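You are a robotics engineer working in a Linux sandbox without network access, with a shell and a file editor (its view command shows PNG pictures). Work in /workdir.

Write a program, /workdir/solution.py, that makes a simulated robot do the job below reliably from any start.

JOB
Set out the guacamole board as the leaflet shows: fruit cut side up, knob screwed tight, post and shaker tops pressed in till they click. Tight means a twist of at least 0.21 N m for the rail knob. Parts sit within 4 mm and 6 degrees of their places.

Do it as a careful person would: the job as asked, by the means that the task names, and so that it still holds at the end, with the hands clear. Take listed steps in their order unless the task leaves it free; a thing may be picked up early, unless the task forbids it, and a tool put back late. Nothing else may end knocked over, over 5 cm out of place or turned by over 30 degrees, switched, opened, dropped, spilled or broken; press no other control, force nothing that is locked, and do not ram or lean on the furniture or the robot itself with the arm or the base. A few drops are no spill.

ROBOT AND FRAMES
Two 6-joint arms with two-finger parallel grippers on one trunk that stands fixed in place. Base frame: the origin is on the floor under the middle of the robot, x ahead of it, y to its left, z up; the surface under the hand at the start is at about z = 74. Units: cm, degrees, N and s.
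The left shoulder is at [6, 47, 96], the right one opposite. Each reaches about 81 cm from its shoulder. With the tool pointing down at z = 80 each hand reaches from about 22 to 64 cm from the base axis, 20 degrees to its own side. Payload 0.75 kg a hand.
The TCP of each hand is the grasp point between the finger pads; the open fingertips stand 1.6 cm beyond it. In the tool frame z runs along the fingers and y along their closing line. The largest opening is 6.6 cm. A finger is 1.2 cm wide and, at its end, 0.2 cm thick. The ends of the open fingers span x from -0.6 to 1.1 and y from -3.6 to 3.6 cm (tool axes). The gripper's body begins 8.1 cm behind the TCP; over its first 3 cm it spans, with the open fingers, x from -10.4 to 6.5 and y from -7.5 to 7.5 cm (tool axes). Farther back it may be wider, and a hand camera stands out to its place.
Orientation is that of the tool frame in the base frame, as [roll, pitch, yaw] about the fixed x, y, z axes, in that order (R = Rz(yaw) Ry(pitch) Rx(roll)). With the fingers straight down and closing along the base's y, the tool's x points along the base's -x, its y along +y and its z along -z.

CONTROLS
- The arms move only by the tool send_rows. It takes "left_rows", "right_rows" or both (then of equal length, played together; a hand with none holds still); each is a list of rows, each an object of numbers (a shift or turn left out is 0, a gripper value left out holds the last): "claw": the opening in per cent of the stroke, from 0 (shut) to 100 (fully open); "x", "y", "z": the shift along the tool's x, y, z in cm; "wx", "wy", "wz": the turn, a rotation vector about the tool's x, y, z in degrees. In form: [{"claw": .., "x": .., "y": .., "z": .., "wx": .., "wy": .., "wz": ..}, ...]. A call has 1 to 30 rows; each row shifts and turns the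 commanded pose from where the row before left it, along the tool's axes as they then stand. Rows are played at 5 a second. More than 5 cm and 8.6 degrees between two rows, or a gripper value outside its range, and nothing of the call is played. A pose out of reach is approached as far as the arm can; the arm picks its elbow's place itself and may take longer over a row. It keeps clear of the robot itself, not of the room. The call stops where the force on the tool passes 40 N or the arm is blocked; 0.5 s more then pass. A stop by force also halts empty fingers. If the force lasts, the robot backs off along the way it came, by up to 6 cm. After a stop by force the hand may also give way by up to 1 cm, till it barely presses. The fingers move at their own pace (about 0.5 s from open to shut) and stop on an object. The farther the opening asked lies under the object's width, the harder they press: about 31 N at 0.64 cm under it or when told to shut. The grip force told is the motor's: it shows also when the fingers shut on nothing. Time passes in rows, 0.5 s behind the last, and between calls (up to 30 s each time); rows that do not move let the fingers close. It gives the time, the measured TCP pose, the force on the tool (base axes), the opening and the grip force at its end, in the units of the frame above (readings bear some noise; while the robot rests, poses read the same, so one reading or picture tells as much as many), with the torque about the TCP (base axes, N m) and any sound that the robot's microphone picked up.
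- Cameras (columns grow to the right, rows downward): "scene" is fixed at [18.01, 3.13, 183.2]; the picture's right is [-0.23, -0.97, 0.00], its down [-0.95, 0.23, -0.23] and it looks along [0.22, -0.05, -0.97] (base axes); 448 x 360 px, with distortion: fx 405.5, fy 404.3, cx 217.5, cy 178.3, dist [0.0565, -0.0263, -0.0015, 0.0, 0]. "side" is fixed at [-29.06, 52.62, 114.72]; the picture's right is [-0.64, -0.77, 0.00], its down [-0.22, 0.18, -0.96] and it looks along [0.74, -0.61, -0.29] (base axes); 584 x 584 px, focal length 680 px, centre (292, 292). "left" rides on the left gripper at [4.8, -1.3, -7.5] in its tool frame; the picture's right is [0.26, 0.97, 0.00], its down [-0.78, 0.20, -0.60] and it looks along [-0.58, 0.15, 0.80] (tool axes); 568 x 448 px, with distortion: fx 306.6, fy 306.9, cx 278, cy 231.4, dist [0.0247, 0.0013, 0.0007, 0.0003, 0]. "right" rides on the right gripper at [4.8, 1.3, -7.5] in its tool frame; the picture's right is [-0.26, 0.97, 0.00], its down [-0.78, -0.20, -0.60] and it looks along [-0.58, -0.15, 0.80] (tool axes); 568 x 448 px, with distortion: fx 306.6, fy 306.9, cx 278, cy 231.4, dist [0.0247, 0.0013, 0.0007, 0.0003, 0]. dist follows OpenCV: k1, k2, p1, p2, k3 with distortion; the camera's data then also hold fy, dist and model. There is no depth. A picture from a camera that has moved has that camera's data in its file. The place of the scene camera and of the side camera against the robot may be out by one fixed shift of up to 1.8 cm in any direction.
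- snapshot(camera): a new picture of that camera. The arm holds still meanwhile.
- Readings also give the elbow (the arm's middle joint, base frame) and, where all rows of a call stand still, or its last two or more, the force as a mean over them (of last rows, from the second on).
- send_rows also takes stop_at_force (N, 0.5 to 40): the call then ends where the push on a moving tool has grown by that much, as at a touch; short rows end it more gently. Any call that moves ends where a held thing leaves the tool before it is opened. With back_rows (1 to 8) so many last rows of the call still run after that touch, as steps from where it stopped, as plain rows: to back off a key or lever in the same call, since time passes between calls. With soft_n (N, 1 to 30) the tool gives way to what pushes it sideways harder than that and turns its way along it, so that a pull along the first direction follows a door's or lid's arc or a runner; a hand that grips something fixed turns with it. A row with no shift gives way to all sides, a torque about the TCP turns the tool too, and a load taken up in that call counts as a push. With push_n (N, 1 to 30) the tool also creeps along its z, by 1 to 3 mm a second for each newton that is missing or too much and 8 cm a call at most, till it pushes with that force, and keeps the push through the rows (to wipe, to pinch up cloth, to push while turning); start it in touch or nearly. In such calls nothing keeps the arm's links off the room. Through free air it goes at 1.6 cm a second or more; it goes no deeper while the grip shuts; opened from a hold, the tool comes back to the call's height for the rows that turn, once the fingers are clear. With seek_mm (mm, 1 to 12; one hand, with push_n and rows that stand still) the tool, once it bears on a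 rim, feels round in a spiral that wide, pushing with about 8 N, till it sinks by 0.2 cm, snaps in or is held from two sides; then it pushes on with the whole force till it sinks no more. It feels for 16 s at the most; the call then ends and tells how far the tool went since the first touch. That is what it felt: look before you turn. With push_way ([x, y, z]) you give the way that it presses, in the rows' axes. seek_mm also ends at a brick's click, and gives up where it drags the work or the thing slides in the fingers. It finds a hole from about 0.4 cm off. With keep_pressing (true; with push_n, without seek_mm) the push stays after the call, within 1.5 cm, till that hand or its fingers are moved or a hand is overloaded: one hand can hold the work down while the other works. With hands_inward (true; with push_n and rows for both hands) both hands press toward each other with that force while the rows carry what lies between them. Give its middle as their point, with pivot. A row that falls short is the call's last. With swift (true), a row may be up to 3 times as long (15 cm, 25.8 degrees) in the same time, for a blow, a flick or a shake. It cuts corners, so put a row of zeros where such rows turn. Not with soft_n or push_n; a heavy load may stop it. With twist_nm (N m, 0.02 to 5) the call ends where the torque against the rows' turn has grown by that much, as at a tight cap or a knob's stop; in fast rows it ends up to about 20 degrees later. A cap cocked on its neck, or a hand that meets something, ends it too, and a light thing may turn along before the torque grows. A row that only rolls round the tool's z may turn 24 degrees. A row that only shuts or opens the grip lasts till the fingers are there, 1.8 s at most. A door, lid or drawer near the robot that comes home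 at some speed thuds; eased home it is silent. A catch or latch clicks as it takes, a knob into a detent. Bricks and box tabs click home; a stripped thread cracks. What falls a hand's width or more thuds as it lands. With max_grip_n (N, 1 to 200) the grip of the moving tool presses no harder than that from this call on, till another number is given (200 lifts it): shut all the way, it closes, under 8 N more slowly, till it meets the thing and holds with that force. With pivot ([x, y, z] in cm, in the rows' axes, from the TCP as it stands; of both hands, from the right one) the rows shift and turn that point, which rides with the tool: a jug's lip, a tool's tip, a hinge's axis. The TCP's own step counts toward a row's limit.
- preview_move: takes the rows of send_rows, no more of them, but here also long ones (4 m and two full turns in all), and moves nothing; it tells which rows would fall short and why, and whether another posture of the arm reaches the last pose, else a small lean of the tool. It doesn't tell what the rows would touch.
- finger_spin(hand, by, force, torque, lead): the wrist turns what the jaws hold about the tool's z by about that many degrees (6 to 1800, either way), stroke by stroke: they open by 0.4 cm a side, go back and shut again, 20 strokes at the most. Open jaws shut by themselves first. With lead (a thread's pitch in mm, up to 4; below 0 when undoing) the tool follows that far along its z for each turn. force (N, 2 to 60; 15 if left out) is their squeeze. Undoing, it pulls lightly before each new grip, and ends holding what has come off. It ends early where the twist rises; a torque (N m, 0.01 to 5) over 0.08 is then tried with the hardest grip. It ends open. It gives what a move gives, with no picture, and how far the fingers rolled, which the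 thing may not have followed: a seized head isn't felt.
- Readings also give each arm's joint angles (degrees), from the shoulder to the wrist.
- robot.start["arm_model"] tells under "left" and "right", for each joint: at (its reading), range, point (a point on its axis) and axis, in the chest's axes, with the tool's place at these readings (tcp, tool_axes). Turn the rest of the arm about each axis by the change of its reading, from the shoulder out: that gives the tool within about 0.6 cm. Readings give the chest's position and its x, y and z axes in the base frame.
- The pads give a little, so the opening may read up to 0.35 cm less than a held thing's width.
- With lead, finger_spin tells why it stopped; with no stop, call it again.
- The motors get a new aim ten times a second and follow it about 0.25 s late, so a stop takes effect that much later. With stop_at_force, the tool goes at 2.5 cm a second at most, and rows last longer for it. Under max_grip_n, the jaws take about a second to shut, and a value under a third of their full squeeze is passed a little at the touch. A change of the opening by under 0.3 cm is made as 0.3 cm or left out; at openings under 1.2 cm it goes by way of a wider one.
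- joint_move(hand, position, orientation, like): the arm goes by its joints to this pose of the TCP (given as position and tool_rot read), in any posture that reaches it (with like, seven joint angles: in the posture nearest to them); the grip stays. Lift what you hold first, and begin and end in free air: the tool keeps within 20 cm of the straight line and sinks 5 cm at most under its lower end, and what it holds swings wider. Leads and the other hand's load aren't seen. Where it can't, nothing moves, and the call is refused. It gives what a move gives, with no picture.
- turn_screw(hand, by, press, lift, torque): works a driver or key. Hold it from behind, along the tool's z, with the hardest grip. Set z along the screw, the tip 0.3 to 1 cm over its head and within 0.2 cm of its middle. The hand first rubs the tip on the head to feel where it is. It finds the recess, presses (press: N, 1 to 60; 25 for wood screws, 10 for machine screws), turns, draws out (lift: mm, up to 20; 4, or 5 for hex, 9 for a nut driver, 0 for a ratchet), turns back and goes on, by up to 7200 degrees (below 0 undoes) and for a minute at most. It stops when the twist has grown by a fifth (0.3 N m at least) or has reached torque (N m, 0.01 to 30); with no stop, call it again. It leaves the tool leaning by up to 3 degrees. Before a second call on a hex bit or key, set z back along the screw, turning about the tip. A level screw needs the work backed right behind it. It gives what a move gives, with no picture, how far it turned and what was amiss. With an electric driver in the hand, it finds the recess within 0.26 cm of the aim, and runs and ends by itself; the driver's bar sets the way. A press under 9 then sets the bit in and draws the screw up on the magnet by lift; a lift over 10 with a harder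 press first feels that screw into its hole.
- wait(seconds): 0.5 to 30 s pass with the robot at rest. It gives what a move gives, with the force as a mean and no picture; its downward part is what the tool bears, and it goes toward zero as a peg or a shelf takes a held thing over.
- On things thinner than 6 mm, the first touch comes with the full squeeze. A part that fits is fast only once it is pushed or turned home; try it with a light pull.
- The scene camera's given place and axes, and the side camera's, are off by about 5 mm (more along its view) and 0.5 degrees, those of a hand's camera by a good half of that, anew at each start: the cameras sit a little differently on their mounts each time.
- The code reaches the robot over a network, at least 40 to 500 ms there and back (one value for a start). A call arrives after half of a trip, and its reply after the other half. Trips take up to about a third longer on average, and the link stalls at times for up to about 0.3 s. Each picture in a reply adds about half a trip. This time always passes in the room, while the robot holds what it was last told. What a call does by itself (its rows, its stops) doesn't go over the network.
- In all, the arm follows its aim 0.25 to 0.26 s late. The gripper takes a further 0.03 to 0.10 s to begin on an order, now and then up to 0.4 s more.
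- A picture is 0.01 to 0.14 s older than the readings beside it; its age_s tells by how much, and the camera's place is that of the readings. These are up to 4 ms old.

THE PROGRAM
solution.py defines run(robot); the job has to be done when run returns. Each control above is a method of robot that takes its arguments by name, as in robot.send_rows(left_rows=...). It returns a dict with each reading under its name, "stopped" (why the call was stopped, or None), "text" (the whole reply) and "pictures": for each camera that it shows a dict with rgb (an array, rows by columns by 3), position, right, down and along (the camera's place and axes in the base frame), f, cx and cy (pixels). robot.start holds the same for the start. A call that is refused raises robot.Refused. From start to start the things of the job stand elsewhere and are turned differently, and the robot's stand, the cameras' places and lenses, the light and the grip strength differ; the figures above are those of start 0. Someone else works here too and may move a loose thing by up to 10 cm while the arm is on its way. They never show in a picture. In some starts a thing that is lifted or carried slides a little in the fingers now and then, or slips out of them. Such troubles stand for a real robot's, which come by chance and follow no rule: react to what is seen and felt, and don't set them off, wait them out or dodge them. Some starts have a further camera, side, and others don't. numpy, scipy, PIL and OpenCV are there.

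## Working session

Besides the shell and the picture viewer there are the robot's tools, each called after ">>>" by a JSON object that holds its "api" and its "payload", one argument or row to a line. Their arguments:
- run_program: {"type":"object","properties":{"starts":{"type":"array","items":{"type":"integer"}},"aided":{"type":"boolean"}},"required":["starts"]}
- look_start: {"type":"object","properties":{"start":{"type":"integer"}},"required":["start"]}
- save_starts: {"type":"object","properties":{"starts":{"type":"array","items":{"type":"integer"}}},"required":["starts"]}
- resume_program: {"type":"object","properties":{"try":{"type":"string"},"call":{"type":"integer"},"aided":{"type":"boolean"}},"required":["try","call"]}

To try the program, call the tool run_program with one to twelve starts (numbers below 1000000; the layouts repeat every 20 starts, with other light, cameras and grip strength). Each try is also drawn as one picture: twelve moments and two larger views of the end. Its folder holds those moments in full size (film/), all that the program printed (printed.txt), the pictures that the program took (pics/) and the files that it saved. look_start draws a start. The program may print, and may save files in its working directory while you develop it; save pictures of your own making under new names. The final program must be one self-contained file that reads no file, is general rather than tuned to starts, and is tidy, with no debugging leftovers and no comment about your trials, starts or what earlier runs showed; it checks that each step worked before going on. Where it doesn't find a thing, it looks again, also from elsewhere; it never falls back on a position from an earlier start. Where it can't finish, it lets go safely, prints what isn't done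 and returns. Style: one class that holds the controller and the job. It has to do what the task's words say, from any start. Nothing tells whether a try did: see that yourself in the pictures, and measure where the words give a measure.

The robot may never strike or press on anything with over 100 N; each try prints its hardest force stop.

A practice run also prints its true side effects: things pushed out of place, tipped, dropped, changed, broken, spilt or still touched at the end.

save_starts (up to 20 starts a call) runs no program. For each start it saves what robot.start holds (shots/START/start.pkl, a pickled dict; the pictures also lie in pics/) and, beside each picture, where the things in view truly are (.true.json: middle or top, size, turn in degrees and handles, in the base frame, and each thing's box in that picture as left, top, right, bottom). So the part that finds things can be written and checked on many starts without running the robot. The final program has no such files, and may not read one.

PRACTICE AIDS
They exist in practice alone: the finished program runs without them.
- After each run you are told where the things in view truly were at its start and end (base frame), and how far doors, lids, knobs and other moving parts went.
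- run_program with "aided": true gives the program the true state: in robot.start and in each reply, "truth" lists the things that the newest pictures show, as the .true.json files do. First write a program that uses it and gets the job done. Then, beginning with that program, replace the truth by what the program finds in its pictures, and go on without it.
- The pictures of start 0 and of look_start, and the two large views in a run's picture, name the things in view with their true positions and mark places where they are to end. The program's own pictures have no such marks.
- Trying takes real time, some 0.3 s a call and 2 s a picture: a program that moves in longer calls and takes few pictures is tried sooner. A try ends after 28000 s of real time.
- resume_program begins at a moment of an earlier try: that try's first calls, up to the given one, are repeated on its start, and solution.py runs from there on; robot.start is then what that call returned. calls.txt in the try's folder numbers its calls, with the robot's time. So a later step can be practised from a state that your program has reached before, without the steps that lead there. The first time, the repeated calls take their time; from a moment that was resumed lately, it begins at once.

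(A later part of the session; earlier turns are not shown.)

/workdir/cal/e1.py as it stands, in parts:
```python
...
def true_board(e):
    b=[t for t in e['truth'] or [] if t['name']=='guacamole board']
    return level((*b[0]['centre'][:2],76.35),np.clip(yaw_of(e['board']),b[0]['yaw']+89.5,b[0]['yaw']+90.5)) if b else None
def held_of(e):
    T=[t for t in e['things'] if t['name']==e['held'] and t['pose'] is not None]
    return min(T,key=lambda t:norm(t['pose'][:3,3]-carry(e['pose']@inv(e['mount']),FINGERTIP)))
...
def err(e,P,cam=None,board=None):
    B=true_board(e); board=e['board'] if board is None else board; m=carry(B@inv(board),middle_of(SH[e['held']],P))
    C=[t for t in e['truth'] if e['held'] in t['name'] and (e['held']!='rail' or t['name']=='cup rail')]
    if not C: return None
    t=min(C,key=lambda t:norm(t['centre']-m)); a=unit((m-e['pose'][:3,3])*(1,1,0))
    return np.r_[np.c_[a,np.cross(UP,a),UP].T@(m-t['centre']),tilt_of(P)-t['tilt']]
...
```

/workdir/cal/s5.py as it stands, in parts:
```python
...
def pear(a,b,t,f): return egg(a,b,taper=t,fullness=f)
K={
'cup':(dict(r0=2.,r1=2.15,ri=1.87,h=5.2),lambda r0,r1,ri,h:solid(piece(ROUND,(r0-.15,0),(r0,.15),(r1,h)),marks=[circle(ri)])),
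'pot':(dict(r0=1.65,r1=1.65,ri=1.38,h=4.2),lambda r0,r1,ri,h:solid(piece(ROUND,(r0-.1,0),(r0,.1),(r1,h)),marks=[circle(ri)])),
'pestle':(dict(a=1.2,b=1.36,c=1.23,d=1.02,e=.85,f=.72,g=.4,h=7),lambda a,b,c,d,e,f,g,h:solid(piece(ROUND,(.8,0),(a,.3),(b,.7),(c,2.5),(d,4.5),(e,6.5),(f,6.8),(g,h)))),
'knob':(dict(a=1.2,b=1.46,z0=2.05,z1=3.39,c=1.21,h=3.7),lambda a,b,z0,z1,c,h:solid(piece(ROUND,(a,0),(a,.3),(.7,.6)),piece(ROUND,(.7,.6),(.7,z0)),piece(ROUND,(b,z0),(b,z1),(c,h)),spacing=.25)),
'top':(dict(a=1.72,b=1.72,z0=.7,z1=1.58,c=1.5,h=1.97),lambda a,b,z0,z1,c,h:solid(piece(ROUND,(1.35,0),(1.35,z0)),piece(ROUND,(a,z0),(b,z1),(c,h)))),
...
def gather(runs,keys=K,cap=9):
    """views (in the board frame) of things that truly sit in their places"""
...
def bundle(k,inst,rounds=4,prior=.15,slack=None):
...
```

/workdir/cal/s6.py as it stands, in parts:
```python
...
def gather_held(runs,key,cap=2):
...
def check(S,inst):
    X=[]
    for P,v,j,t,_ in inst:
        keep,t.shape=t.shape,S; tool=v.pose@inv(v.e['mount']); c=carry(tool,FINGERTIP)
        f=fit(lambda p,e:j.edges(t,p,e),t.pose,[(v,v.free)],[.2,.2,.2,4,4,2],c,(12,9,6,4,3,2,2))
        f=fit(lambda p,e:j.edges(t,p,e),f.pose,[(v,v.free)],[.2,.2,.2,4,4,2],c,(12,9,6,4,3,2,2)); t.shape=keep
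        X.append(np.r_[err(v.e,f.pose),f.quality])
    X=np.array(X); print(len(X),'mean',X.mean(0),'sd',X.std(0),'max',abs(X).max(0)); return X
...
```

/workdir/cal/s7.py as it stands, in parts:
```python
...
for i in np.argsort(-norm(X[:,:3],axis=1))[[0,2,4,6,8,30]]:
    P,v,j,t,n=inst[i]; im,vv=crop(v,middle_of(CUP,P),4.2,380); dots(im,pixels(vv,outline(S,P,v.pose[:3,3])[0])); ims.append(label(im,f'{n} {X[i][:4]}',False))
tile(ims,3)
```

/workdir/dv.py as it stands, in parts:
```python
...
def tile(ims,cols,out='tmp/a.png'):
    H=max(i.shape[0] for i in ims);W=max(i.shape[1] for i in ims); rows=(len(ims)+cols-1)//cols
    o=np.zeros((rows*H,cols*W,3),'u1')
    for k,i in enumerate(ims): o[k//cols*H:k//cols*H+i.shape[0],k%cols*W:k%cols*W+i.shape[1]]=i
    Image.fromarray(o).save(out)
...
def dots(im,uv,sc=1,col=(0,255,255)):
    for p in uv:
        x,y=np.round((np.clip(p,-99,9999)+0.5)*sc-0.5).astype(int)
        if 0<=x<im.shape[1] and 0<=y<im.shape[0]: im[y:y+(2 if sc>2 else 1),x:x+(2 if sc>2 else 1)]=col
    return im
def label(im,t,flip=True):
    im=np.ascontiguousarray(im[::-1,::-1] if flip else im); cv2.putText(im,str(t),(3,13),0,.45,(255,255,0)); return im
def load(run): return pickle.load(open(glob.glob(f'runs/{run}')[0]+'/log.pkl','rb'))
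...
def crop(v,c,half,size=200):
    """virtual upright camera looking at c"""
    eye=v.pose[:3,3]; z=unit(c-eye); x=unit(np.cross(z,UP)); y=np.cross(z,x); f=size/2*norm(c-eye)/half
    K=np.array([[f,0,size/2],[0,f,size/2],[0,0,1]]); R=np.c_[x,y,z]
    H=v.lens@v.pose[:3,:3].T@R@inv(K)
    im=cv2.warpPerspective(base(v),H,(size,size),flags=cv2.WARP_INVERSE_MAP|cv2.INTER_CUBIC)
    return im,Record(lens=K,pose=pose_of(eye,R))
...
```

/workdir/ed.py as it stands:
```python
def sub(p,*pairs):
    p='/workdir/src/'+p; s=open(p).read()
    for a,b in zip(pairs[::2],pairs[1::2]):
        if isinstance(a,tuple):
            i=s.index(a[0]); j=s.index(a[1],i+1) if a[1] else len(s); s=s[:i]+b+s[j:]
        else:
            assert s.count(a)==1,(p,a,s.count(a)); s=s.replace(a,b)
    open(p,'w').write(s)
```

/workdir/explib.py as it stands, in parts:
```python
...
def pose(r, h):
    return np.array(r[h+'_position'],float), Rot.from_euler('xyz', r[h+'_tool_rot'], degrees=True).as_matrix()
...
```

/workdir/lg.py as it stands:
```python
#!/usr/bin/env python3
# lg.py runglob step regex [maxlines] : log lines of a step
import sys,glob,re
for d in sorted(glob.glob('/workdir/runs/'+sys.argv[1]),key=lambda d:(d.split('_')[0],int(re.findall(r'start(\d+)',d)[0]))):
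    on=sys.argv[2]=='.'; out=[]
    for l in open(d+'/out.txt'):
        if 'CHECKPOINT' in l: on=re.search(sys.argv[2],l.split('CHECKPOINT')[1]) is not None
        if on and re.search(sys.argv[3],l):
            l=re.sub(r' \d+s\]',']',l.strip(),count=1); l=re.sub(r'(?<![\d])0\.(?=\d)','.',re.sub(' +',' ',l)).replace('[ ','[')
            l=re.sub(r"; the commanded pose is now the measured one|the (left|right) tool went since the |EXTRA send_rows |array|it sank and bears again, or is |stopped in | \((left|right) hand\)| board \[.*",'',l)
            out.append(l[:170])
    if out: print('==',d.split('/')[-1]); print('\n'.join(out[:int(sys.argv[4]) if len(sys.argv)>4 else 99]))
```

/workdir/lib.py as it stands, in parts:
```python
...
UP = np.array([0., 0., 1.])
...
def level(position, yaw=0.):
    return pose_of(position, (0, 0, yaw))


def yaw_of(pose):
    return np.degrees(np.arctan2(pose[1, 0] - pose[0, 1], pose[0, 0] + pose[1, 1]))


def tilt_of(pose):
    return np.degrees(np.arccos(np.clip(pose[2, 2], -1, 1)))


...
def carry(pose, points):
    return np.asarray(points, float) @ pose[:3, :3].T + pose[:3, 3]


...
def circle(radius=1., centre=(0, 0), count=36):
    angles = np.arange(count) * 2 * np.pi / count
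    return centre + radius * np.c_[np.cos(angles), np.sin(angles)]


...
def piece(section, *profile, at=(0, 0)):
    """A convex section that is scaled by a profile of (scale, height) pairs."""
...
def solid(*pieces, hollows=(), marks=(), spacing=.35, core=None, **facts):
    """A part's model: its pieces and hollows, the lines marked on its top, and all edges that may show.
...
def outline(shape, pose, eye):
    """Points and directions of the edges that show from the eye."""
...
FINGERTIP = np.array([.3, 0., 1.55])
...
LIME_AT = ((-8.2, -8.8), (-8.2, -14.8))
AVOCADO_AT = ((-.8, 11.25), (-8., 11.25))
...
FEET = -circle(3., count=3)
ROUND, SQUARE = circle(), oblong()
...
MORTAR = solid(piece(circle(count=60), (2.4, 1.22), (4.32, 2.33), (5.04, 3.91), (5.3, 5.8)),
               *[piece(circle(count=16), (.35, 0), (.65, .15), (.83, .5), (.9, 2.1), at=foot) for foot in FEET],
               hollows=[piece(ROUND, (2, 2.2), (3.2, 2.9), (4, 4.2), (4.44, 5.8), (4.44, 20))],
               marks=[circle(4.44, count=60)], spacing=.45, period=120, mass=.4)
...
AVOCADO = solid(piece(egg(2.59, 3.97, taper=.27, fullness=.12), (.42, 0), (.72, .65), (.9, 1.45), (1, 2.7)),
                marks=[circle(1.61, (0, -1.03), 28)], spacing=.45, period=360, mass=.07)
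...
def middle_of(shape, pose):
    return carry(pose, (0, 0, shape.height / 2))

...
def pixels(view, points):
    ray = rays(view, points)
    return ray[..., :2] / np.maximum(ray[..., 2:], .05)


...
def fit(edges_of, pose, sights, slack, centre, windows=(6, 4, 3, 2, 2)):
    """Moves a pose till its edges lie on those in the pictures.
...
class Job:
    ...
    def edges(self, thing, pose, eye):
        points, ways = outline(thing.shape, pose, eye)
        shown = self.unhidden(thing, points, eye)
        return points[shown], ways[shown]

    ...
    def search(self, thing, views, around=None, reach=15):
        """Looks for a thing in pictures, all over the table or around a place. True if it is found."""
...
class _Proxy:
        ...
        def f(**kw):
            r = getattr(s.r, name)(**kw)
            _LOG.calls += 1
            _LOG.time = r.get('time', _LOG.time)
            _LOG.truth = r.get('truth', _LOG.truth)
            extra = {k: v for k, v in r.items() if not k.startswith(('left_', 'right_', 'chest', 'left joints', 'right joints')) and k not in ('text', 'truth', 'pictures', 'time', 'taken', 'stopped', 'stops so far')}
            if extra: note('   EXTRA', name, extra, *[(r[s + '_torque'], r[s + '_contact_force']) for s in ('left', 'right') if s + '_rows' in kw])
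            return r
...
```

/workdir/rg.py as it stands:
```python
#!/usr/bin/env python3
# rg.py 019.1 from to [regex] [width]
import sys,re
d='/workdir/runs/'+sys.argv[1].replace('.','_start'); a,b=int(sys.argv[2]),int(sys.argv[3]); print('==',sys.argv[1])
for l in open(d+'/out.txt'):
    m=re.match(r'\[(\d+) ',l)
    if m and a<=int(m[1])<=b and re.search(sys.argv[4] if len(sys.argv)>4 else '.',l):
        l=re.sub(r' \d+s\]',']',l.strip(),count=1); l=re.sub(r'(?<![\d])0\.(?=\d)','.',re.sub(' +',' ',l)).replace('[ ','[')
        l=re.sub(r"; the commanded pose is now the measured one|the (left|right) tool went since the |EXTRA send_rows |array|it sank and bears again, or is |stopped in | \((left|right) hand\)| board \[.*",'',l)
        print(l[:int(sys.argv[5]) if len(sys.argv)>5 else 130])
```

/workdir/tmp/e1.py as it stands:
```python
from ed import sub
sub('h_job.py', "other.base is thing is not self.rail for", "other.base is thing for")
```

View /workdir/tmp/a.png

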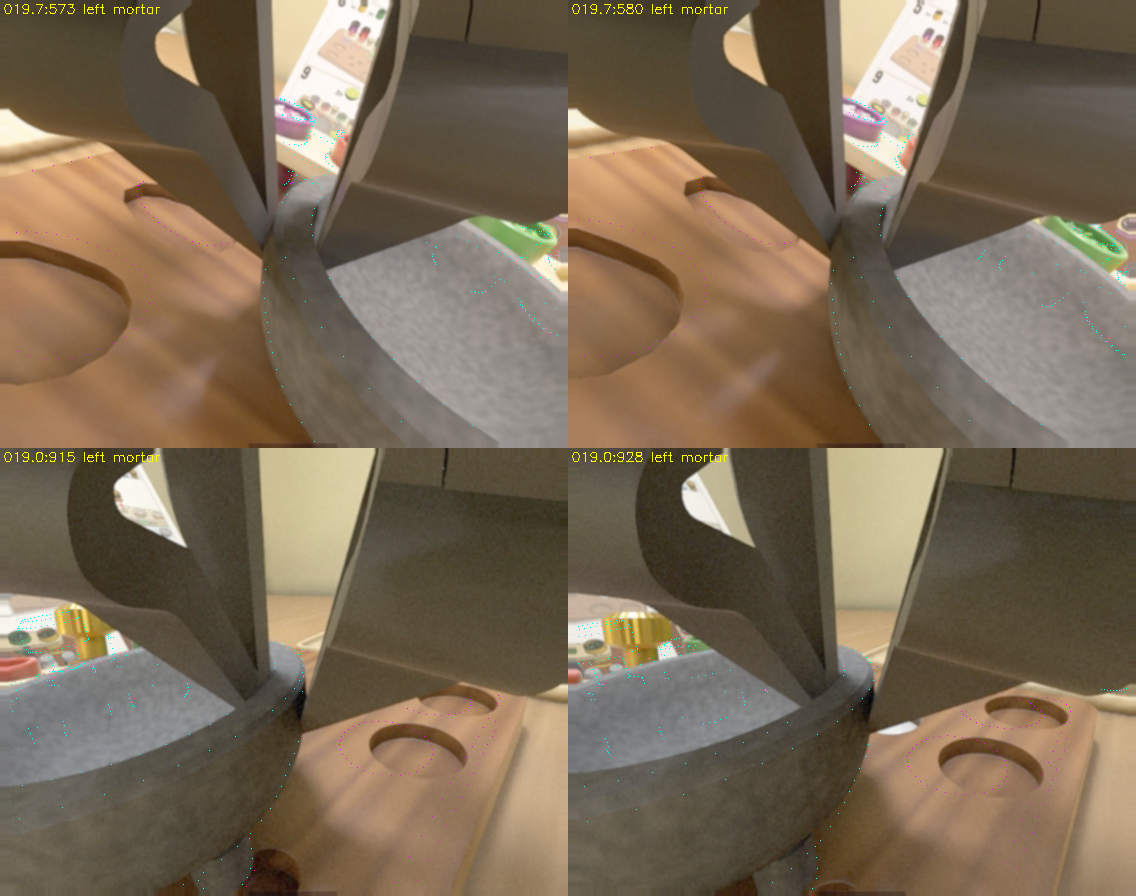

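```bash
cd /workdir && cat > inn.py <<'EOF'
import sys,glob,re,numpy as np
np.set_printoptions(suppress=True,precision=2,linewidth=200)
A=[];U={}
for d in sorted(glob.glob('/workdir/runs/'+sys.argv[1]),key=lambda d:int(d.split('start')[1])):
    step=None; n=0; x=None; L=open(d+'/out.txt').readlines()
    for i,l in enumerate(L):
        if 'CHECKPOINT' in l: step=l.split('CHECKPOINT')[1].strip()
        if m:=re.search(r'innov \[(.*)\]',l): x=np.array(m[1].split(),float)
        if step and (m:=re.search(r'\[(\d+) .* view (\w+) (\w+) q (\S+) seen (\S+) sup (\S+) (\w+)',l)):
            if m[3]=='True':
                A.append(x)
                if (np.linalg.norm(x[:3])>float(sys.argv[2]) or np.linalg.norm(x[3:])>3*float(sys.argv[2])) and (n:=n+1)<6: print(d[-7:],m[1],step,m[2],x,m[4],m[5],m[6])
            if 'line up' in L[i+1] and float(m[5])>0: U.setdefault(step,[]).append(m[3]=='True')
print(np.percentile(abs(np.array(A)),[50,90,99],axis=0)); print({k:f'{sum(v)}/{len(v)}' for k,v in U.items()})
EOF
python inn.py '019*' .8
```

```text
_start0 907 mortar left [-1.26 -0.82 -1.49 -4.09 -3.45 -2.05] 0.70 0.63 241.13
_start0 1052 mortar left [ 1.44  0.59 -0.06  0.21 -0.18 -0.31] 0.64 0.75 386.26
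_start0 1084 pestle right [-0.73 -1.11 -0.    0.07 -0.34 -1.39] 0.61 0.80 291.19
_start0 1127 salt pot right [-0.4  -0.77 -0.03 -0.01 -0.01 -1.32] 0.60 0.35 152.96
_start0 1149 pepper pot right [-0.52 -0.78 -0.01  0.19  0.03 -1.35] 0.64 0.33 159.07
_start2 493 tomato cup left [-0.85  0.76 -0.03 -0.02  0.39  0.3 ] 0.82 0.45 359.34
_start2 495 tomato cup left [-1.02  0.75 -0.14 -0.16  0.36  0.59] 0.87 0.66 499.97
_start2 505 tomato cup left [-0.95  0.07 -0.24 -0.28 -0.09  0.62] 0.76 0.81 445.43
_start2 509 tomato cup left [-0.97  0.82  0.04  0.32  1.08  1.89] 0.81 0.25 168.55
_start2 513 tomato cup left [ 0.13 -0.12 -0.06  0.74 -0.19 -2.51] 0.69 0.20 120.71
_start5 721 tomato cup left [-0.07 -0.63 -0.51 -0.34  0.63 -0.55] 0.58 0.24 118.33
_start5 1303 chili cup right [ 0.87  0.43 -0.06  0.06  0.41  1.52] 0.70 0.23 137.31
_start5 1940 review right [-0.51 -2.71 -0.13  7.94 -1.68  1.06] 0.62 0.56 224.90
_start5 1944 review right [-1.49 -1.71 -0.71  5.03 -3.4   2.14] 0.58 0.52 201.77
_start5 1946 review right [-0.64 -1.24 -0.8   4.41 -2.46  0.27] 0.83 0.34 198.32
_start7 565 mortar left [ 2.54 -0.67 -2.32 -3.78 -2.19 -4.86] 0.57 0.45 182.30
_start9 1189 pepper pot right [-0.56 -0.73 -0.04  0.02 -0.07 -1.25] 0.69 0.29 144.32
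_start9 1279 shaker top right [-0.74 -0.48 -0.1   0.    0.24 -0.58] 0.66 0.50 205.56
start11 824 chili cup right [-0.52 -0.28  1.63 -3.02  1.42 -1.41] 0.69 0.28 180.97
start11 1490 mortar left [ 1.46 -1.34 -5.13 -7.35 -0.76 -0.7 ] 0.97 0.34 96.61
start11 1502 mortar left [ 0.39 -1.18 -5.36 -6.72  7.05  0.87] 0.57 0.52 121.59
start14 537 tomato cup left [ 0.24  0.04  0.11  0.53  0.1  -2.9 ] 0.73 0.28 178.40
start14 623 chili cup right [-0.94  0.69 -0.1  -0.3   0.53 -0.85] 0.79 0.74 433.96
[[0.04 0.04 0.04 0.11 0.11 0.11]
 [0.14 0.14 0.13 0.39 0.43 0.45]
 [0.51 0.64 0.33 1.34 1.67 1.42]]
{'post': '19/19', 'rail': '18/20', 'knob': '8/8', 'onion cup': '93/118', 'tomato cup': '108/206', 'cilantro cup': '99/109', 'chili cup': '150/170', 'mortar': '17/76', 'pestle': '9/12', 'salt pot': '11/11', 'pepper pot': '12/12', 'shaker top': '19/44', 'lime': '26/35', 'avocado': '31/45', 'screw': '14/22'}
```

```bash
cd /workdir && cat > cal/e2.py <<'EOF'
import sys; sys.path.insert(0,'/workdir/cal')
from e1 import *
import re
for d in sorted(glob.glob('runs/'+sys.argv[1])):
    Q={int(m[1]):m[2] for l in open(d+'/out.txt') if (m:=re.search(r'\[(\d+) .* view \w+ \w+ (q .* sup \d+)',l))}; n={}
    for e in load(d[5:])['views']:
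        if e['held'] and not e['anchored']:
            t=held_of(e); p=inv(e['board']@t['place'])@t['pose']
            if norm(p[:2,3])<2 and (n.setdefault(e['held'],[0]).append(1) or len(n[e['held']])<3):
                print(d[5:],e['call'],e['held'],e['side'],Q[e['call']],round(p[2,3],1),[(x['tilt'],x['centre'][2]) for x in e['truth'] or [] if x['name']=='cup rail'],err(e,t['pose']) if true_board(e) is not None else '')
EOF
./py cal/e2.py '019*' | cut -c1-130
```

```text
019_start0 476 chili cup right q 0.46 seen 0.45 sup 137 2.2 [(10, 79.4)] [-0.4  -0.09  0.31 -3.73]
019_start0 915 mortar left q 0.22 seen 0.14 sup 22 1.1 [(12, 79.6)] [-1.09 -1.13 -0.01  0.1 ]
019_start0 1170 shaker top right q 0.25 seen 0.18 sup 34 1.1 [(8, 79.5)] None
019_start1 300 cilantro cup left q 0.59 seen 0.08 sup 36 4.1 [(0, 79.3)] [-0.45 -0.04  0.03  1.78]
019_start1 510 lime right q 0.73 seen 0.06 sup 39 1.3 [(2, 79.3)] [ 0.14  0.06 -0.13  3.76]
019_start1 562 avocado left q 0.86 seen 0.02 sup 17 -0.1 [(1, 79.3)] [ 0.   -0.14 -0.19 -3.97]
019_start11 334 tomato cup right q 0.60 seen 0.07 sup 38 4.0 [(0, 79.3)] [-0.45 -0.08 -0.06  5.84]
019_start11 645 cilantro cup right q 0.43 seen 0.07 sup 27 5.0 [(0, 79.2)] [  -0.29   -0.01   -0.09 -161.45]
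019_start12 79 rail right q 0.51 seen 0.24 sup 80 2.6 [(1, 81.8)] [-0.19 -0.04 -0.02  0.38]
019_start12 350 cilantro cup right q 0.51 seen 0.11 sup 48 0.2 [(2, 79.3)] [-0.46  0.02  0.12  2.09]
019_start14 276 onion cup right q 0.80 seen 0.02 sup 21 4.2 [(0, 79.1)] [-0.65  0.    0.16 -0.92]
019_start14 504 tomato cup left q 0.52 seen 0.30 sup 136 4.1 [(2, 79.3)] [-0.11 -0.1  -0.08 -0.84]
019_start14 610 cilantro cup right q 0.51 seen 0.12 sup 56 0.3 [(1, 79.3)] [-0.47 -0.11  0.27  0.37]
019_start14 653 mortar left q 0.70 seen 0.02 sup 12 1.0 [(3, 79.3)] [ 0.39  0.48 -0.14  0.94]
019_start14 980 avocado left q 0.74 seen 0.02 sup 16 0.9 [(0, 79.3)] [0.14 0.1  0.12 6.63]
019_start2 342 onion cup left q 0.32 seen 0.15 sup 41 2.5 [(9, 79.3)] [-0.29 -0.04 -0.02  0.15]
019_start2 433 tomato cup left q 0.55 seen 0.34 sup 132 3.5 [(7, 79.3)] [-0.33  0.02  0.11  2.79]
019_start2 822 avocado left q 0.54 seen 0.43 sup 136 1.4 [(2, 79.3)] [-0.23 -0.16  0.04  1.55]
019_start4 110 knob right q 0.00 seen 0.00 sup 0 0.9 [(0, 79.2)] [-0.1  -0.05 -0.03  0.41]
019_start4 377 cilantro cup right q 0.50 seen 0.08 sup 37 0.2 [(3, 79.3)] [-0.27 -0.03  0.15  1.74]
019_start4 595 lime right q 0.76 seen 0.05 sup 34 1.3 [(0, 79.3)] [ 0.1   0.09 -0.16  3.6 ]
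019_start5 284 onion cup right q 0.52 seen 0.09 sup 46 0.1 [(2, 79.2)] [-0.28 -0.05 -0.01  1.51]
019_start5 648 tomato cup left q 0.52 seen 0.25 sup 110 3.4 [(6, 79.3)] [-0.46  0.05  0.08 -0.44]
019_start5 1104 chili cup right q 0.55 seen 0.16 sup 81 4.0 [(4, 79.3)] [-0.2  -0.    0.08  1.06]
019_start5 1681 mortar left q 0.45 seen 0.17 sup 64 1.3 [(4, 79.3)] [-0.41 -0.21  0.17  1.26]
019_start5 1739 pestle right q 0.53 seen 0.20 sup 75 1.5 [(5, 79.3)] [-0.15 -0.07  0.08 -0.26]
019_start5 1797 shaker top right q 0.55 seen 0.15 sup 67 1.2 [(5, 79.3)] None
019_start5 1883 avocado left q 0.55 seen 0.37 sup 136 1.0 [(5, 79.3)] [0.33 0.16 0.01 2.24]
019_start5 2935 knob right q 0.44 seen 0.11 sup 32 -0.6 [(5, 79.3)] [-0.03  0.03  0.02  0.59]
019_start5 3165 lime right q 0.76 seen 0.07 sup 22 -0.2 [(139, 78.0)] [ 0.31  0.06 -0.25  9.74]
019_start7 89 knob left q 0.30 seen 0.00 sup 0 1.1 [(0, 79.2)] [-0.12  0.06 -0.03  0.45]
019_start7 308 onion cup left q 0.26 seen 0.13 sup 30 2.5 [(7, 79.3)] [-0.03 -0.12  0.11 -0.25]
019_start7 573 mortar left q 0.34 seen 0.16 sup 41 1.3 [(3, 79.3)] [-1.15 -0.54  0.14  0.65]
019_start7 911 avocado left q 0.79 seen 0.05 sup 29 1.2 [(1, 79.3)] [ 0.03  0.21 -0.16  2.36]
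019_start9 282 onion cup right q 0.37 seen 0.06 sup 23 1.6 [(9, 79.3)] [-0.6   0.01  0.14  0.82]
019_start9 703 chili cup right q 0.53 seen 0.42 sup 146 1.9 [(10, 79.3)] [-0.24  0.03  0.08 -3.12]
019_start9 1214 shaker top right q 0.38 seen 0.15 sup 42 1.5 [(10, 79.6)] None
```

```bash
cd /workdir && cat > cal/e3.py <<'EOF'
# fruit: true tilt in hand per view (believed), and final offsets
import sys; sys.path.insert(0,'/workdir/cal')
from e1 import *
for d in sorted(glob.glob('runs/'+sys.argv[1])):
    s='';last=None;fin={};B=None
    for e in load(d[5:])['views']:
        if e['held'] in('lime','avocado'):
            t=held_of(e); C=[x for x in e['truth'] if e['held'] in x['name']]
            if C:
                x=min(C,key=lambda x:norm(x['centre']-t['pose'][:3,3])); s+=(' ' if last else f' |{e["held"][0]}{e["call"]} ')+f"{x['tilt']}({tilt_of(t['pose']):.0f})"
        last=e['held']
        if true_board(e) is not None and not e['held']:
            for x in e['truth']:
                for k,at in enumerate(LIME_AT+AVOCADO_AT):
                    p=carry(inv(true_board(e)),x['centre'])[:2]-at
                    if 'halved' in x['name'] and norm(p)<1.5: fin[k]=f"{norm(p):.2f}/{x['tilt']}"
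    if s: print(d[5:],s[:150],'FINAL',*[fin[k] for k in sorted(fin)])
EOF
./py cal/e3.py '01[89]*'
```

```text
018_start12  |l434 2(4) 2(0) 0(1) |l456 1(3) 4(1) 2(2) |a476 0(3) 2(2) 4(2) 4(1) 3(1) 2(3) 1(3) 3(1) 4(1) 4(1) 3(1) 10(13) 5(1) |a540 0(2) 10(11) 10(11) 2(0) 8(8) FINAL 0.17/0 0.47/32 0.11/0 0.10/0
018_start2  |l318 6(7) 3(0) 2(3) |l338 0(2) 3(4) |a361 0(2) 3(5) |a382 0(4) 3(1) 3(1) FINAL 0.21/0 0.31/1 0.26/0 0.30/0
018_start6  |l312 2(2) 2(0) 0(2) |l352 4(3) 6(1) |a375 1(3) 0(2) |a397 0(3) 3(1) 0(3) FINAL 0.06/0 0.28/4 0.29/0 0.22/0
019_start1  |l492 1(1) 1(1) |l510 0(4) 4(0) 3(0) |a531 0(3) 3(1) 2(1) |a555 2(6) 4(1) 5(1) |a576 0(3) 3(2) 2(2) |a596 2(2) 1(1) 1(2) FINAL 0.23/0 0.22/0 0.25/0 0.15/0
019_start11  |l1148 0(2) 3(1) |l1167 0(7) 7(2) 7(2) |l1188 7(5) 1(1) 3(2) |a1210 1(2) 1(1) |a1233 1(2) 2(0) 1(2) FINAL 0.21/0 0.18/0 0.10/0 0.20/0
019_start12  |l595 1(2) 0(1) |l618 1(2) 0(10) 0(10) 10(1) 7(6) |a651 13(14) 0(1) 0(1) |a671 3(6) 3(0) 2(2) FINAL 0.14/0 0.15/0 0.09/0 0.14/0
019_start14  |l867 1(1) 0(2) |l895 0(1) 2(0) |a922 4(7) 3(1) 3(1) 3(2) 6(3) |a952 8(11) 3(1) 3(2) |a980 0(7) 6(7) 1(1) 0(4) FINAL 0.15/0 0.22/0 0.35/0 0.25/0
019_start2  |l784 1(0) 2(3) |l802 4(3) 1(0) 1(1) |a822 0(2) 1(2) 1(1) 1(1) 0(1) |a859 0(2) 0(1) |a974 0(1) 1(1) 3(2) FINAL 0.19/0 0.33/0 0.30/0 0.12/0
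019_start4  |l570 0(2) 2(0) 2(0) |l595 1(5) 5(4) 3(4) 5(3) 2(1) |a621 0(1) 0(0) |a645 0(3) 3(0) 1(3) FINAL 0.26/0 0.18/0 0.19/0 0.29/0
019_start5  |l1840 4(3) 1(0) 0(3) |l1865 0(2) 0(3) |a1883 1(3) 3(0) 3(3) 4(4) 1(1) 2(3) |a1918 1(3) 3(0) 0(4) |l3165 3(13) 10(1) 11(1) |l3186 21(21) 4(3) 4(6) |l FINAL 0.19/1 0.22/1 0.18/0 0.59/24
019_start7  |l845 1(1) 0(1) 0(2) |l866 1(3) 3(0) |a890 1(1) 2(1) 0(1) |a911 1(3) 3(2) 1(4) FINAL 0.08/0 0.23/0 0.14/0 0.08/0
```

```bash
cd /workdir && cat > cal/s8.py <<'EOF'
import sys; sys.path.insert(0,'/workdir/cal')
from s6 import *
def rim(r,h,c): return [(r-c+c*np.cos(a),h-c+c*np.sin(a)) for a in np.radians([0,30,60,90])]
def check2(S,inst,tilt):
    X=[]
    for P,v,j,t,_ in inst:
        keep,t.shape=t.shape,S; tool=v.pose@inv(v.e['mount']); c=carry(tool,FINGERTIP)
        p=level(middle_of(S,t.pose)-S.height/2*UP,yaw_of(t.pose))
        for _ in range(2): f=fit(lambda p,e:j.edges(t,p,e),p,[(v,v.free)],[.2,.2,.2,tilt,tilt,2],c,(12,9,6,4,3,2,2)); p=f.pose
        t.shape=keep; X.append(np.r_[err(v.e,f.pose),f.quality])
    X=np.array(X); print(' ',tilt,len(X),'mean',X.mean(0),'sd',X.std(0),'max',abs(X).max(0)); return X
def upright(inst): return [i for i in inst if tilt_of(i[0])-err(i[1].e,i[0])[3]<2.5]
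K['lime']=(dict(r=2.5,ri=2.1,m=2.23,h=2.7,c=.1),lambda r,ri,m,h,c:solid(piece(ROUND,(1.1,0),(1.8,.65),(m,1.45),*rim(r,h,c)),marks=[circle(ri)]))
K['avocado']=(dict(a=2.55,b=3.95,t=.22,f=.11,p=1.6,py=-1.,h=2.7,m=.9),lambda a,b,t,f,p,py,h,m:solid(piece(pear(a,b,t,f),(.42,0),(.72,.65),(m,1.45),(1,h)),marks=[circle(p,(0,py),28)],spacing=.45))
K['mortar']=(dict(a=2.38,z0=1.26,b=4.24,c=5.,r=5.33,k=.2,ri=4.4,f0=.63,f1=.81,f2=.8,f3=.8,h=5.85),lambda a,z0,b,c,r,k,ri,f0,f1,f2,f3,h:solid(piece(circle(count=60),(a,z0),(b,2.33),(c,3.91),*rim(r,h,k)),*[piece(circle(count=16),(f0,0),(f1,.25),(f2,1.1),(f3,2.1),at=f) for f in FEET],marks=[circle(ri,count=60)],spacing=.45))
ims=[]
for k in ('lime','avocado','mortar'):
    inst=upright(gather_held(glob.glob('runs/01[89]*'),k,5))[:60]
    S=bundle(k,inst,6,slack=np.array([.02,.02,.02,.3,.3,2 if k in('mortar','avocado') else .01]))
    for s in (inst[0][3].shape,S):
        for tilt in (4,.1): X=check2(s,inst,tilt)
    for i in np.argsort(-norm(X[:,:3],axis=1))[[1,4,8] if k!='mortar' else []]:
        P,v,j,t,n=inst[i]; P=level(middle_of(S,P)-S.height/2*UP,yaw_of(P)); im,vv=crop(v,middle_of(S,P),4.2,380); dots(im,pixels(vv,outline(S,P,v.pose[:3,3])[0]),col=(255,0,255)); ims.append(label(im,f'{n} {X[i][:4]}',False))
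    del inst
tile(ims,3)
EOF
(ulimit -v 3000000; time timeout 400 ./py cal/s8.py)
```

```text
lime 27 {'r': 2.48, 'ri': 2.09, 'm': 2.23, 'h': 2.8, 'c': 0.14} q [0.35 0.79] toward [-0.1   0.01  0.1 ]
  4 27 mean [ 0.09  0.01 -0.07  1.13  0.74] sd [0.16 0.07 0.17 1.9  0.05] max [0.42 0.2  0.36 5.93 0.82]
  0.1 27 mean [ 0.1   0.   -0.07 -0.87  0.72] sd [0.1  0.07 0.1  0.73 0.03] max [0.26 0.15 0.25 2.   0.8 ]
  4 27 mean [ 0.05  0.01 -0.05  0.61  0.86] sd [0.08 0.07 0.07 0.96 0.06] max [0.2  0.17 0.21 3.37 0.92]
  0.1 27 mean [ 0.07 -0.   -0.07 -0.84  0.81] sd [0.11 0.07 0.1  0.73 0.1 ] max [0.31 0.13 0.29 1.99 0.91]
avocado 18 {'a': 2.52, 'b': 3.91, 't': 0.21, 'f': 0.11, 'p': 1.59, 'py': -1.01, 'h': 2.68, 'm': 0.91} q [0.41 0.67] toward [-0.13 -0.06  0.08]
  4 18 mean [ 0.11  0.01 -0.17  1.05  0.71] sd [0.1  0.08 0.09 1.66 0.03] max [0.32 0.17 0.34 4.29 0.76]
  0.1 18 mean [ 0.11  0.01 -0.16 -0.85  0.69] sd [0.1  0.09 0.07 0.81 0.04] max [0.32 0.18 0.29 1.99 0.76]
  4 18 mean [ 0.08  0.02 -0.13  1.67  0.71] sd [0.1  0.1  0.11 1.64 0.03] max [0.25 0.23 0.26 4.36 0.76]
  0.1 18 mean [ 0.07  0.01 -0.12 -0.86  0.7 ] sd [0.1  0.09 0.11 0.81 0.03] max [0.28 0.21 0.3  2.   0.79]
mortar 6 {'a': 2.38, 'z0': 1.26, 'b': 4.24, 'c': 5.0, 'r': 5.33, 'k': 0.2, 'ri': 4.42, 'f0': 0.63, 'f1': 0.85, 'f2': 0.81, 'f3': 0.8, 'h': 5.91} q [0.34 0.53] toward [-0.02  0.06  0.11]
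  4 6 mean [-0.31  0.01  0.1   0.28  0.61] sd [0.07 0.17 0.11 0.47 0.06] max [0.4  0.25 0.21 1.03 0.71]
  0.1 6 mean [-0.31  0.02  0.12 -0.93  0.58] sd [0.07 0.2  0.08 0.58 0.07] max [0.41 0.35 0.24 1.92 0.71]
  4 6 mean [-0.26 -0.07  0.08  0.39  0.66] sd [0.14 0.12 0.08 0.98 0.05] max [0.5  0.19 0.21 1.71 0.74]
  0.1 6 mean [-0.22 -0.03  0.06 -0.9   0.62] sd [0.21 0.16 0.13 0.57 0.07] max [0.6  0.3  0.3  1.88 0.77]
real	0m14.168s
user	0m14.191s
sys	0m0.409s
```

View /workdir/tmp/a.png

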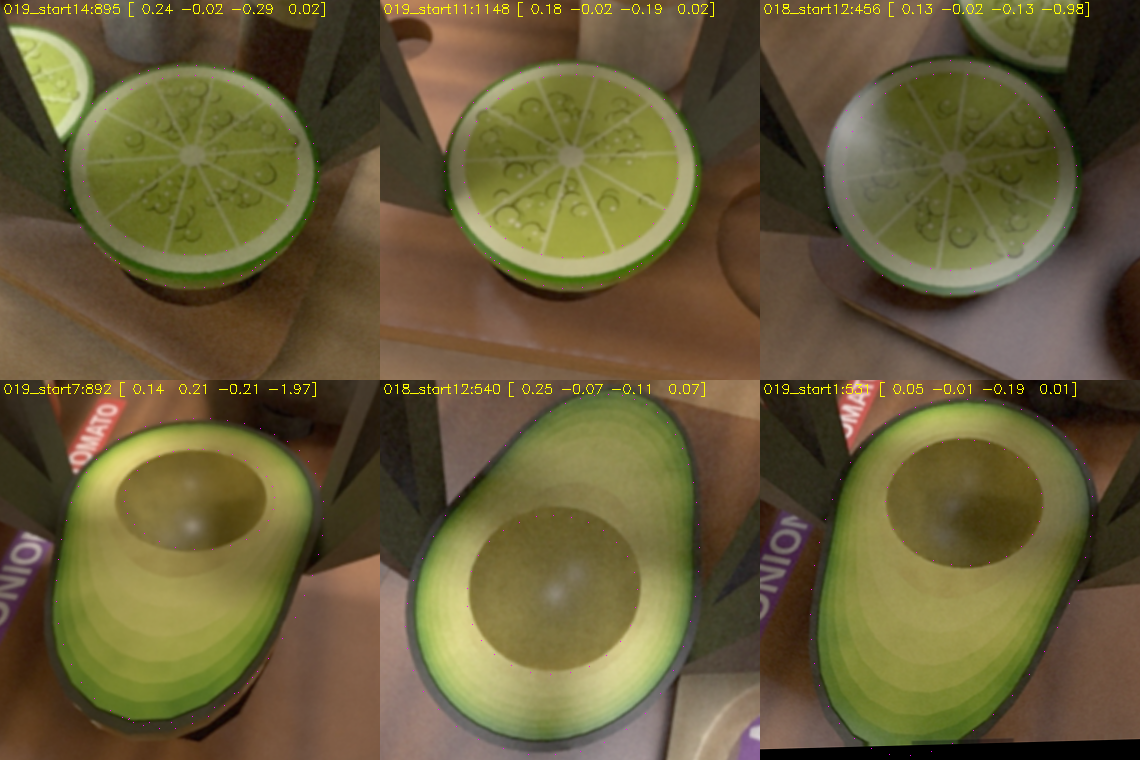

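```bash
cd /workdir && cat > cal/s9.py <<'EOF'
import sys; sys.path.insert(0,'/workdir/cal')
from s6 import *
def rim(r,h,c,s=1): return [(r-(c-c*np.cos(a))/s,h-c+c*np.sin(a)) for a in np.radians([0,30,60,90])]
def pear(a,b,t,f,g=0):
    x,y=circle(count=48).T; return np.c_[a*x*(1-t*y+f*y*y+g*y**3),b*y]
def upright(inst): return [[level(middle_of(i[3].shape,i[0])-i[3].shape.height/2*UP,yaw_of(i[0]))]+i[1:] for i in inst if tilt_of(i[0])-err(i[1].e,i[0])[3]<2.5]
K['avocado']=(dict(a=2.55,b=4.,t=.24,f=.11,g=0.,p=1.6,py=-1.,h=2.75,m=.9,w=.13),lambda a,b,t,f,g,p,py,h,m,w:solid(piece(pear(a,b,t,f,g),(.42,0),(.72,.65),(m,1.45),*rim(1,h,.14,3)),marks=[circle(p,(0,py),28),pear(a-w,b-w,t,f,g)],spacing=.45))
allinst=gather_held(glob.glob('runs/01[89]*'),'avocado',5); inst=upright(allinst)
D=gather(glob.glob('runs/019*'),['avocado'],5)['avocado']
S=bundle('avocado',inst+D,8,slack=np.array([.04,.04,.02,.3,.3,2])); check(AVOCADO,allinst); check(S,allinst)
del allinst,inst,D
inst=gather_held(glob.glob('runs/01[89]*'),'mortar',5); check(MORTAR,inst)
for s in (1,1.008,1.016):
    p=np.array([2.38,1.26,4.24,5.0,5.33,5.19,4.4,.63,.81,.79,.79,5.88]); p[[2,3,4,5,6]]*=s; check(K['mortar'][1](*p),inst)
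EOF
(ulimit -v 3000000; time timeout 400 ./py cal/s9.py)
```

```text
avocado 29 {'a': 2.54, 'b': 4.01, 't': 0.26, 'f': 0.1, 'g': 0.08, 'p': 1.63, 'py': -0.95, 'h': 2.72, 'm': 0.91, 'w': 0.09} q [0.53 0.72] toward [-0.09 -0.01  0.08]
35 mean [ 0.15  0.03 -0.21  0.41  0.72] sd [0.11 0.1  0.1  2.08 0.03] max [0.35 0.27 0.51 4.27 0.79]
35 mean [ 0.14  0.03 -0.18  0.72  0.72] sd [0.12 0.09 0.1  1.83 0.04] max [0.46 0.23 0.35 7.75 0.82]
17 mean [-0.3   0.01  0.11 -0.32  0.6 ] sd [0.13 0.14 0.09 1.11 0.05] max [0.54 0.26 0.24 2.78 0.7 ]
17 mean [-0.12  0.03  0.   -0.41  0.68] sd [0.08 0.07 0.09 0.67 0.03] max [0.27 0.16 0.13 1.68 0.73]
17 mean [-0.1   0.02 -0.   -0.46  0.67] sd [0.08 0.08 0.1  0.77 0.03] max [0.28 0.21 0.15 1.58 0.73]
17 mean [-0.1   0.03 -0.   -0.4   0.65] sd [0.14 0.13 0.13 0.75 0.04] max [0.56 0.38 0.33 1.51 0.7 ]
real	0m14.606s
user	0m14.569s
sys	0m0.475s
```

```bash
cd /workdir && cat > cal/s9.py <<'EOF'
import sys; sys.path.insert(0,'/workdir/cal')
from s6 import *
def rim(r,h,c,s=1): return [(r-(c-c*np.cos(a))/s,h-c+c*np.sin(a)) for a in np.radians([0,30,60,90])]
def pear(a,b,t,f,g=0):
    x,y=circle(count=48).T; return np.c_[a*x*(1-t*y+f*y*y+g*y**3),b*y]
inst=gather_held(glob.glob('runs/01[89]*'),'avocado',5)
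def mk(a,b,t,f,g,p,py,h,w,rounded): return solid(piece(pear(a,b,t,f,g),(.42,0),(.72,.65),(.91,1.45),*(rim(1,h,.14,3) if rounded else [(1,h)])),marks=[circle(p,(0,py),28)]+([pear(a-w,b-w,t,f,g)] if w else []),spacing=.45)
for P in [(2.52,3.88,.27,.12,0,1.58,-1.,2.7,0,0),(2.52,3.88,.3,.11,.1,1.58,-1.,2.75,0,0),(2.52,3.88,.3,.11,.1,1.58,-1.,2.85,0,0),(2.56,3.97,.3,.11,.1,1.58,-1.,2.75,.14,1),(2.56,3.97,.3,.11,.1,1.58,-1.,2.85,.14,1),(2.56,3.97,.3,.11,.1,1.58,-1.,2.8,0,1),(2.56,3.97,.35,.11,.2,1.58,-1.,2.8,.14,1)]:
    print(P,end=' '); check(mk(*P),inst)
EOF
(ulimit -v 3000000; time timeout 400 ./py cal/s9.py)
```

```text
(2.52, 3.88, 0.27, 0.12, 0, 1.58, -1.0, 2.7, 0, 0) 35 mean [ 0.05  0.03 -0.07  0.44  0.73] sd [0.12 0.11 0.1  2.15 0.05] max [0.35 0.28 0.36 5.96 0.81]
(2.52, 3.88, 0.3, 0.11, 0.1, 1.58, -1.0, 2.75, 0, 0) 35 mean [ 0.07  0.03 -0.13  0.31  0.76] sd [0.11 0.1  0.11 2.23 0.05] max [0.34 0.26 0.41 4.73 0.85]
(2.52, 3.88, 0.3, 0.11, 0.1, 1.58, -1.0, 2.85, 0, 0) 35 mean [ 0.09  0.02 -0.24  0.35  0.76] sd [0.15 0.09 0.13 2.16 0.05] max [0.5  0.26 0.52 4.75 0.85]
(2.56, 3.97, 0.3, 0.11, 0.1, 1.58, -1.0, 2.75, 0.14, 1) 35 mean [ 0.11  0.04 -0.17  1.27  0.69] sd [0.12 0.1  0.11 2.25 0.05] max [ 0.38  0.24  0.42 10.3   0.78]
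(2.56, 3.97, 0.3, 0.11, 0.1, 1.58, -1.0, 2.85, 0.14, 1) 35 mean [ 0.13  0.03 -0.27  1.15  0.69] sd [0.11 0.1  0.1  2.46 0.04] max [ 0.45  0.22  0.46 10.77  0.79]
(2.56, 3.97, 0.3, 0.11, 0.1, 1.58, -1.0, 2.8, 0, 1) 35 mean [ 0.2   0.03 -0.29  1.04  0.73] sd [0.14 0.1  0.13 2.28 0.04] max [0.48 0.23 0.65 6.92 0.85]
(2.56, 3.97, 0.35, 0.11, 0.2, 1.58, -1.0, 2.8, 0.14, 1) 35 mean [ 0.1   0.04 -0.19  0.89  0.7 ] sd [0.12 0.09 0.1  1.89 0.05] max [0.4  0.22 0.35 6.45 0.88]
real	0m18.147s
user	0m15.261s
sys	0m0.643s
```

```bash
cd /workdir && ./rg.py 019.2 400 520 'LEG|STOPPED|EXTRA|TROUBLE|travel|TRUTH' 125 | sed -n '1,32p'; ./lg.py '019*t12' review 'REVIEW.*False|refind (onion|chili)' 10
```

```text
== 019.2
[401] TRUTH tomato cup [8.11 4.3 6.05] foot 3.35 yaw 68.00 tilt 1
[402] TROUBLE the tomato cup did not go in
[403] travel left [52.31 24.11 81.39] clear 90.35 rows 1 10 5 leeway 5.03
[410] travel left [52.24 30.76 85.59] clear 83.15 rows 0 5 0 leeway 24.23
[412] travel left [45.29 23.73 85.59] clear 82.82 rows 0 14 0 leeway 28.71
[414] TRUTH tomato cup [-1.21 27.44 .75] foot -1.85 yaw 19.00 tilt 0
[414] LEG tomato cup left True lean -45.00 [1.33 3.59]
[414] travel left [51.36 23.46 83.99] clear 83.90 rows 0 20 0 leeway 29.35
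[420] travel left [61.53 2.05 85.72] clear 90.08 rows 5 38 3 leeway 1.74
[433] TRUTH tomato cup [8.61 4.38 5.85] foot 2.55 yaw -71.00 tilt 17
[442] TRUTH tomato cup [8.02 4.5 3.55] foot .95 yaw -72.00 tilt 1
[451] TRUTH tomato cup [8.62 4.38 5.95] foot 2.95 yaw -74.00 tilt 8
[461] TRUTH tomato cup [8.11 4.3 6.75] foot 4.05 yaw -74.00 tilt 3
[462] TROUBLE the tomato cup did not go in
[463] travel left [52.1 23.61 80.26] clear 90.83 rows 3 38 5 leeway 5.97
[465] {'row 28': 'the force on the tool passed its limit at 50 N (the readings are from after the stop)'} ([-.15, .95, -.29],
[465] STOPPED row 28: the force on the tool passed its limit at 50 N (the readings are from after the stop)
[469] {'row 8': 'the force on the tool passed its limit at 56 N (the readings are from after the stop)'} ([-.17, 1.2, -.38], 
[469] STOPPED row 8: the force on the tool passed its limit at 56 N (the readings are from after the stop)
[472] {'row 5': 'the force on the tool passed its limit at 53 N (the readings are from after the stop)'} ([-.3, .91, -.18], [
[472] STOPPED row 5: the force on the tool passed its limit at 53 N (the readings are from after the stop)
[475] {'row 5': 'the force on the tool passed its limit at 53 N (the readings are from after the stop)'} ([-.12, 1.08, -.39],
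[475] STOPPED row 5: the force on the tool passed its limit at 53 N (the readings are from after the stop)
[478] {'row 5': 'the force on the tool passed its limit at 49 N (the readings are from after the stop)'} ([-.05, .91, -.39], 
[478] STOPPED row 5: the force on the tool passed its limit at 49 N (the readings are from after the stop)
[486] {'row 15': 'the force on the tool passed its limit at 41 N (the readings are from after the stop)'} ([-.3, .98, -.55], 
[486] STOPPED row 15: the force on the tool passed its limit at 41 N (the readings are from after the stop)
[489] travel left [46.2 22.37 91.03] clear 87.97 rows 0 22 0 leeway 21.84
[491] travel left [55.55 28.99 91.03] clear 85.13 rows 0 16 0 leeway 25.41
[493] travel left [56.52 33.18 94.18] clear 80.72 rows 0 3 0 leeway 24.83
[495] travel left [42.22 22.07 94.18] clear 82.64 rows 0 16 0 leeway 27.18
== 019_start12
[697] refind chili cup [.75 .72 .74 .72] [.08 .02 -.08 0. 0. .28] like .25
[697] refind onion cup [.66 .54 .65 .47] [-.16 -.01 -.12 0. 0. .75] like .49
[767] refind chili cup [.81 .77 .8 .76] [-.36 .04 .12 0. 0. .08] like .26
[767] REVIEW chili cup False [-.51 -.01 -.05 0. 0. 40.35]
[771] refind chili cup [.79 .74 .79 .74] [.06 .03 -.08 0. 0. .2 ] like .36
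[771] REVIEW chili cup False [-.45 .02 -.13 0. 0. 40.55]
[771] refind onion cup [.5 .56 .71 .66] [.43 .17 .04 0. 0. .29] like .52
[771] REVIEW onion cup False [.5 0. -.11 0. 0. -48.31]
[776] refind onion cup [.79 .68 .79 .68] [0. -.01 -.01 0. 0. .57] like .44
[776] REVIEW onion cup False [.5 -.01 -.12 0. 0. -47.74]
```

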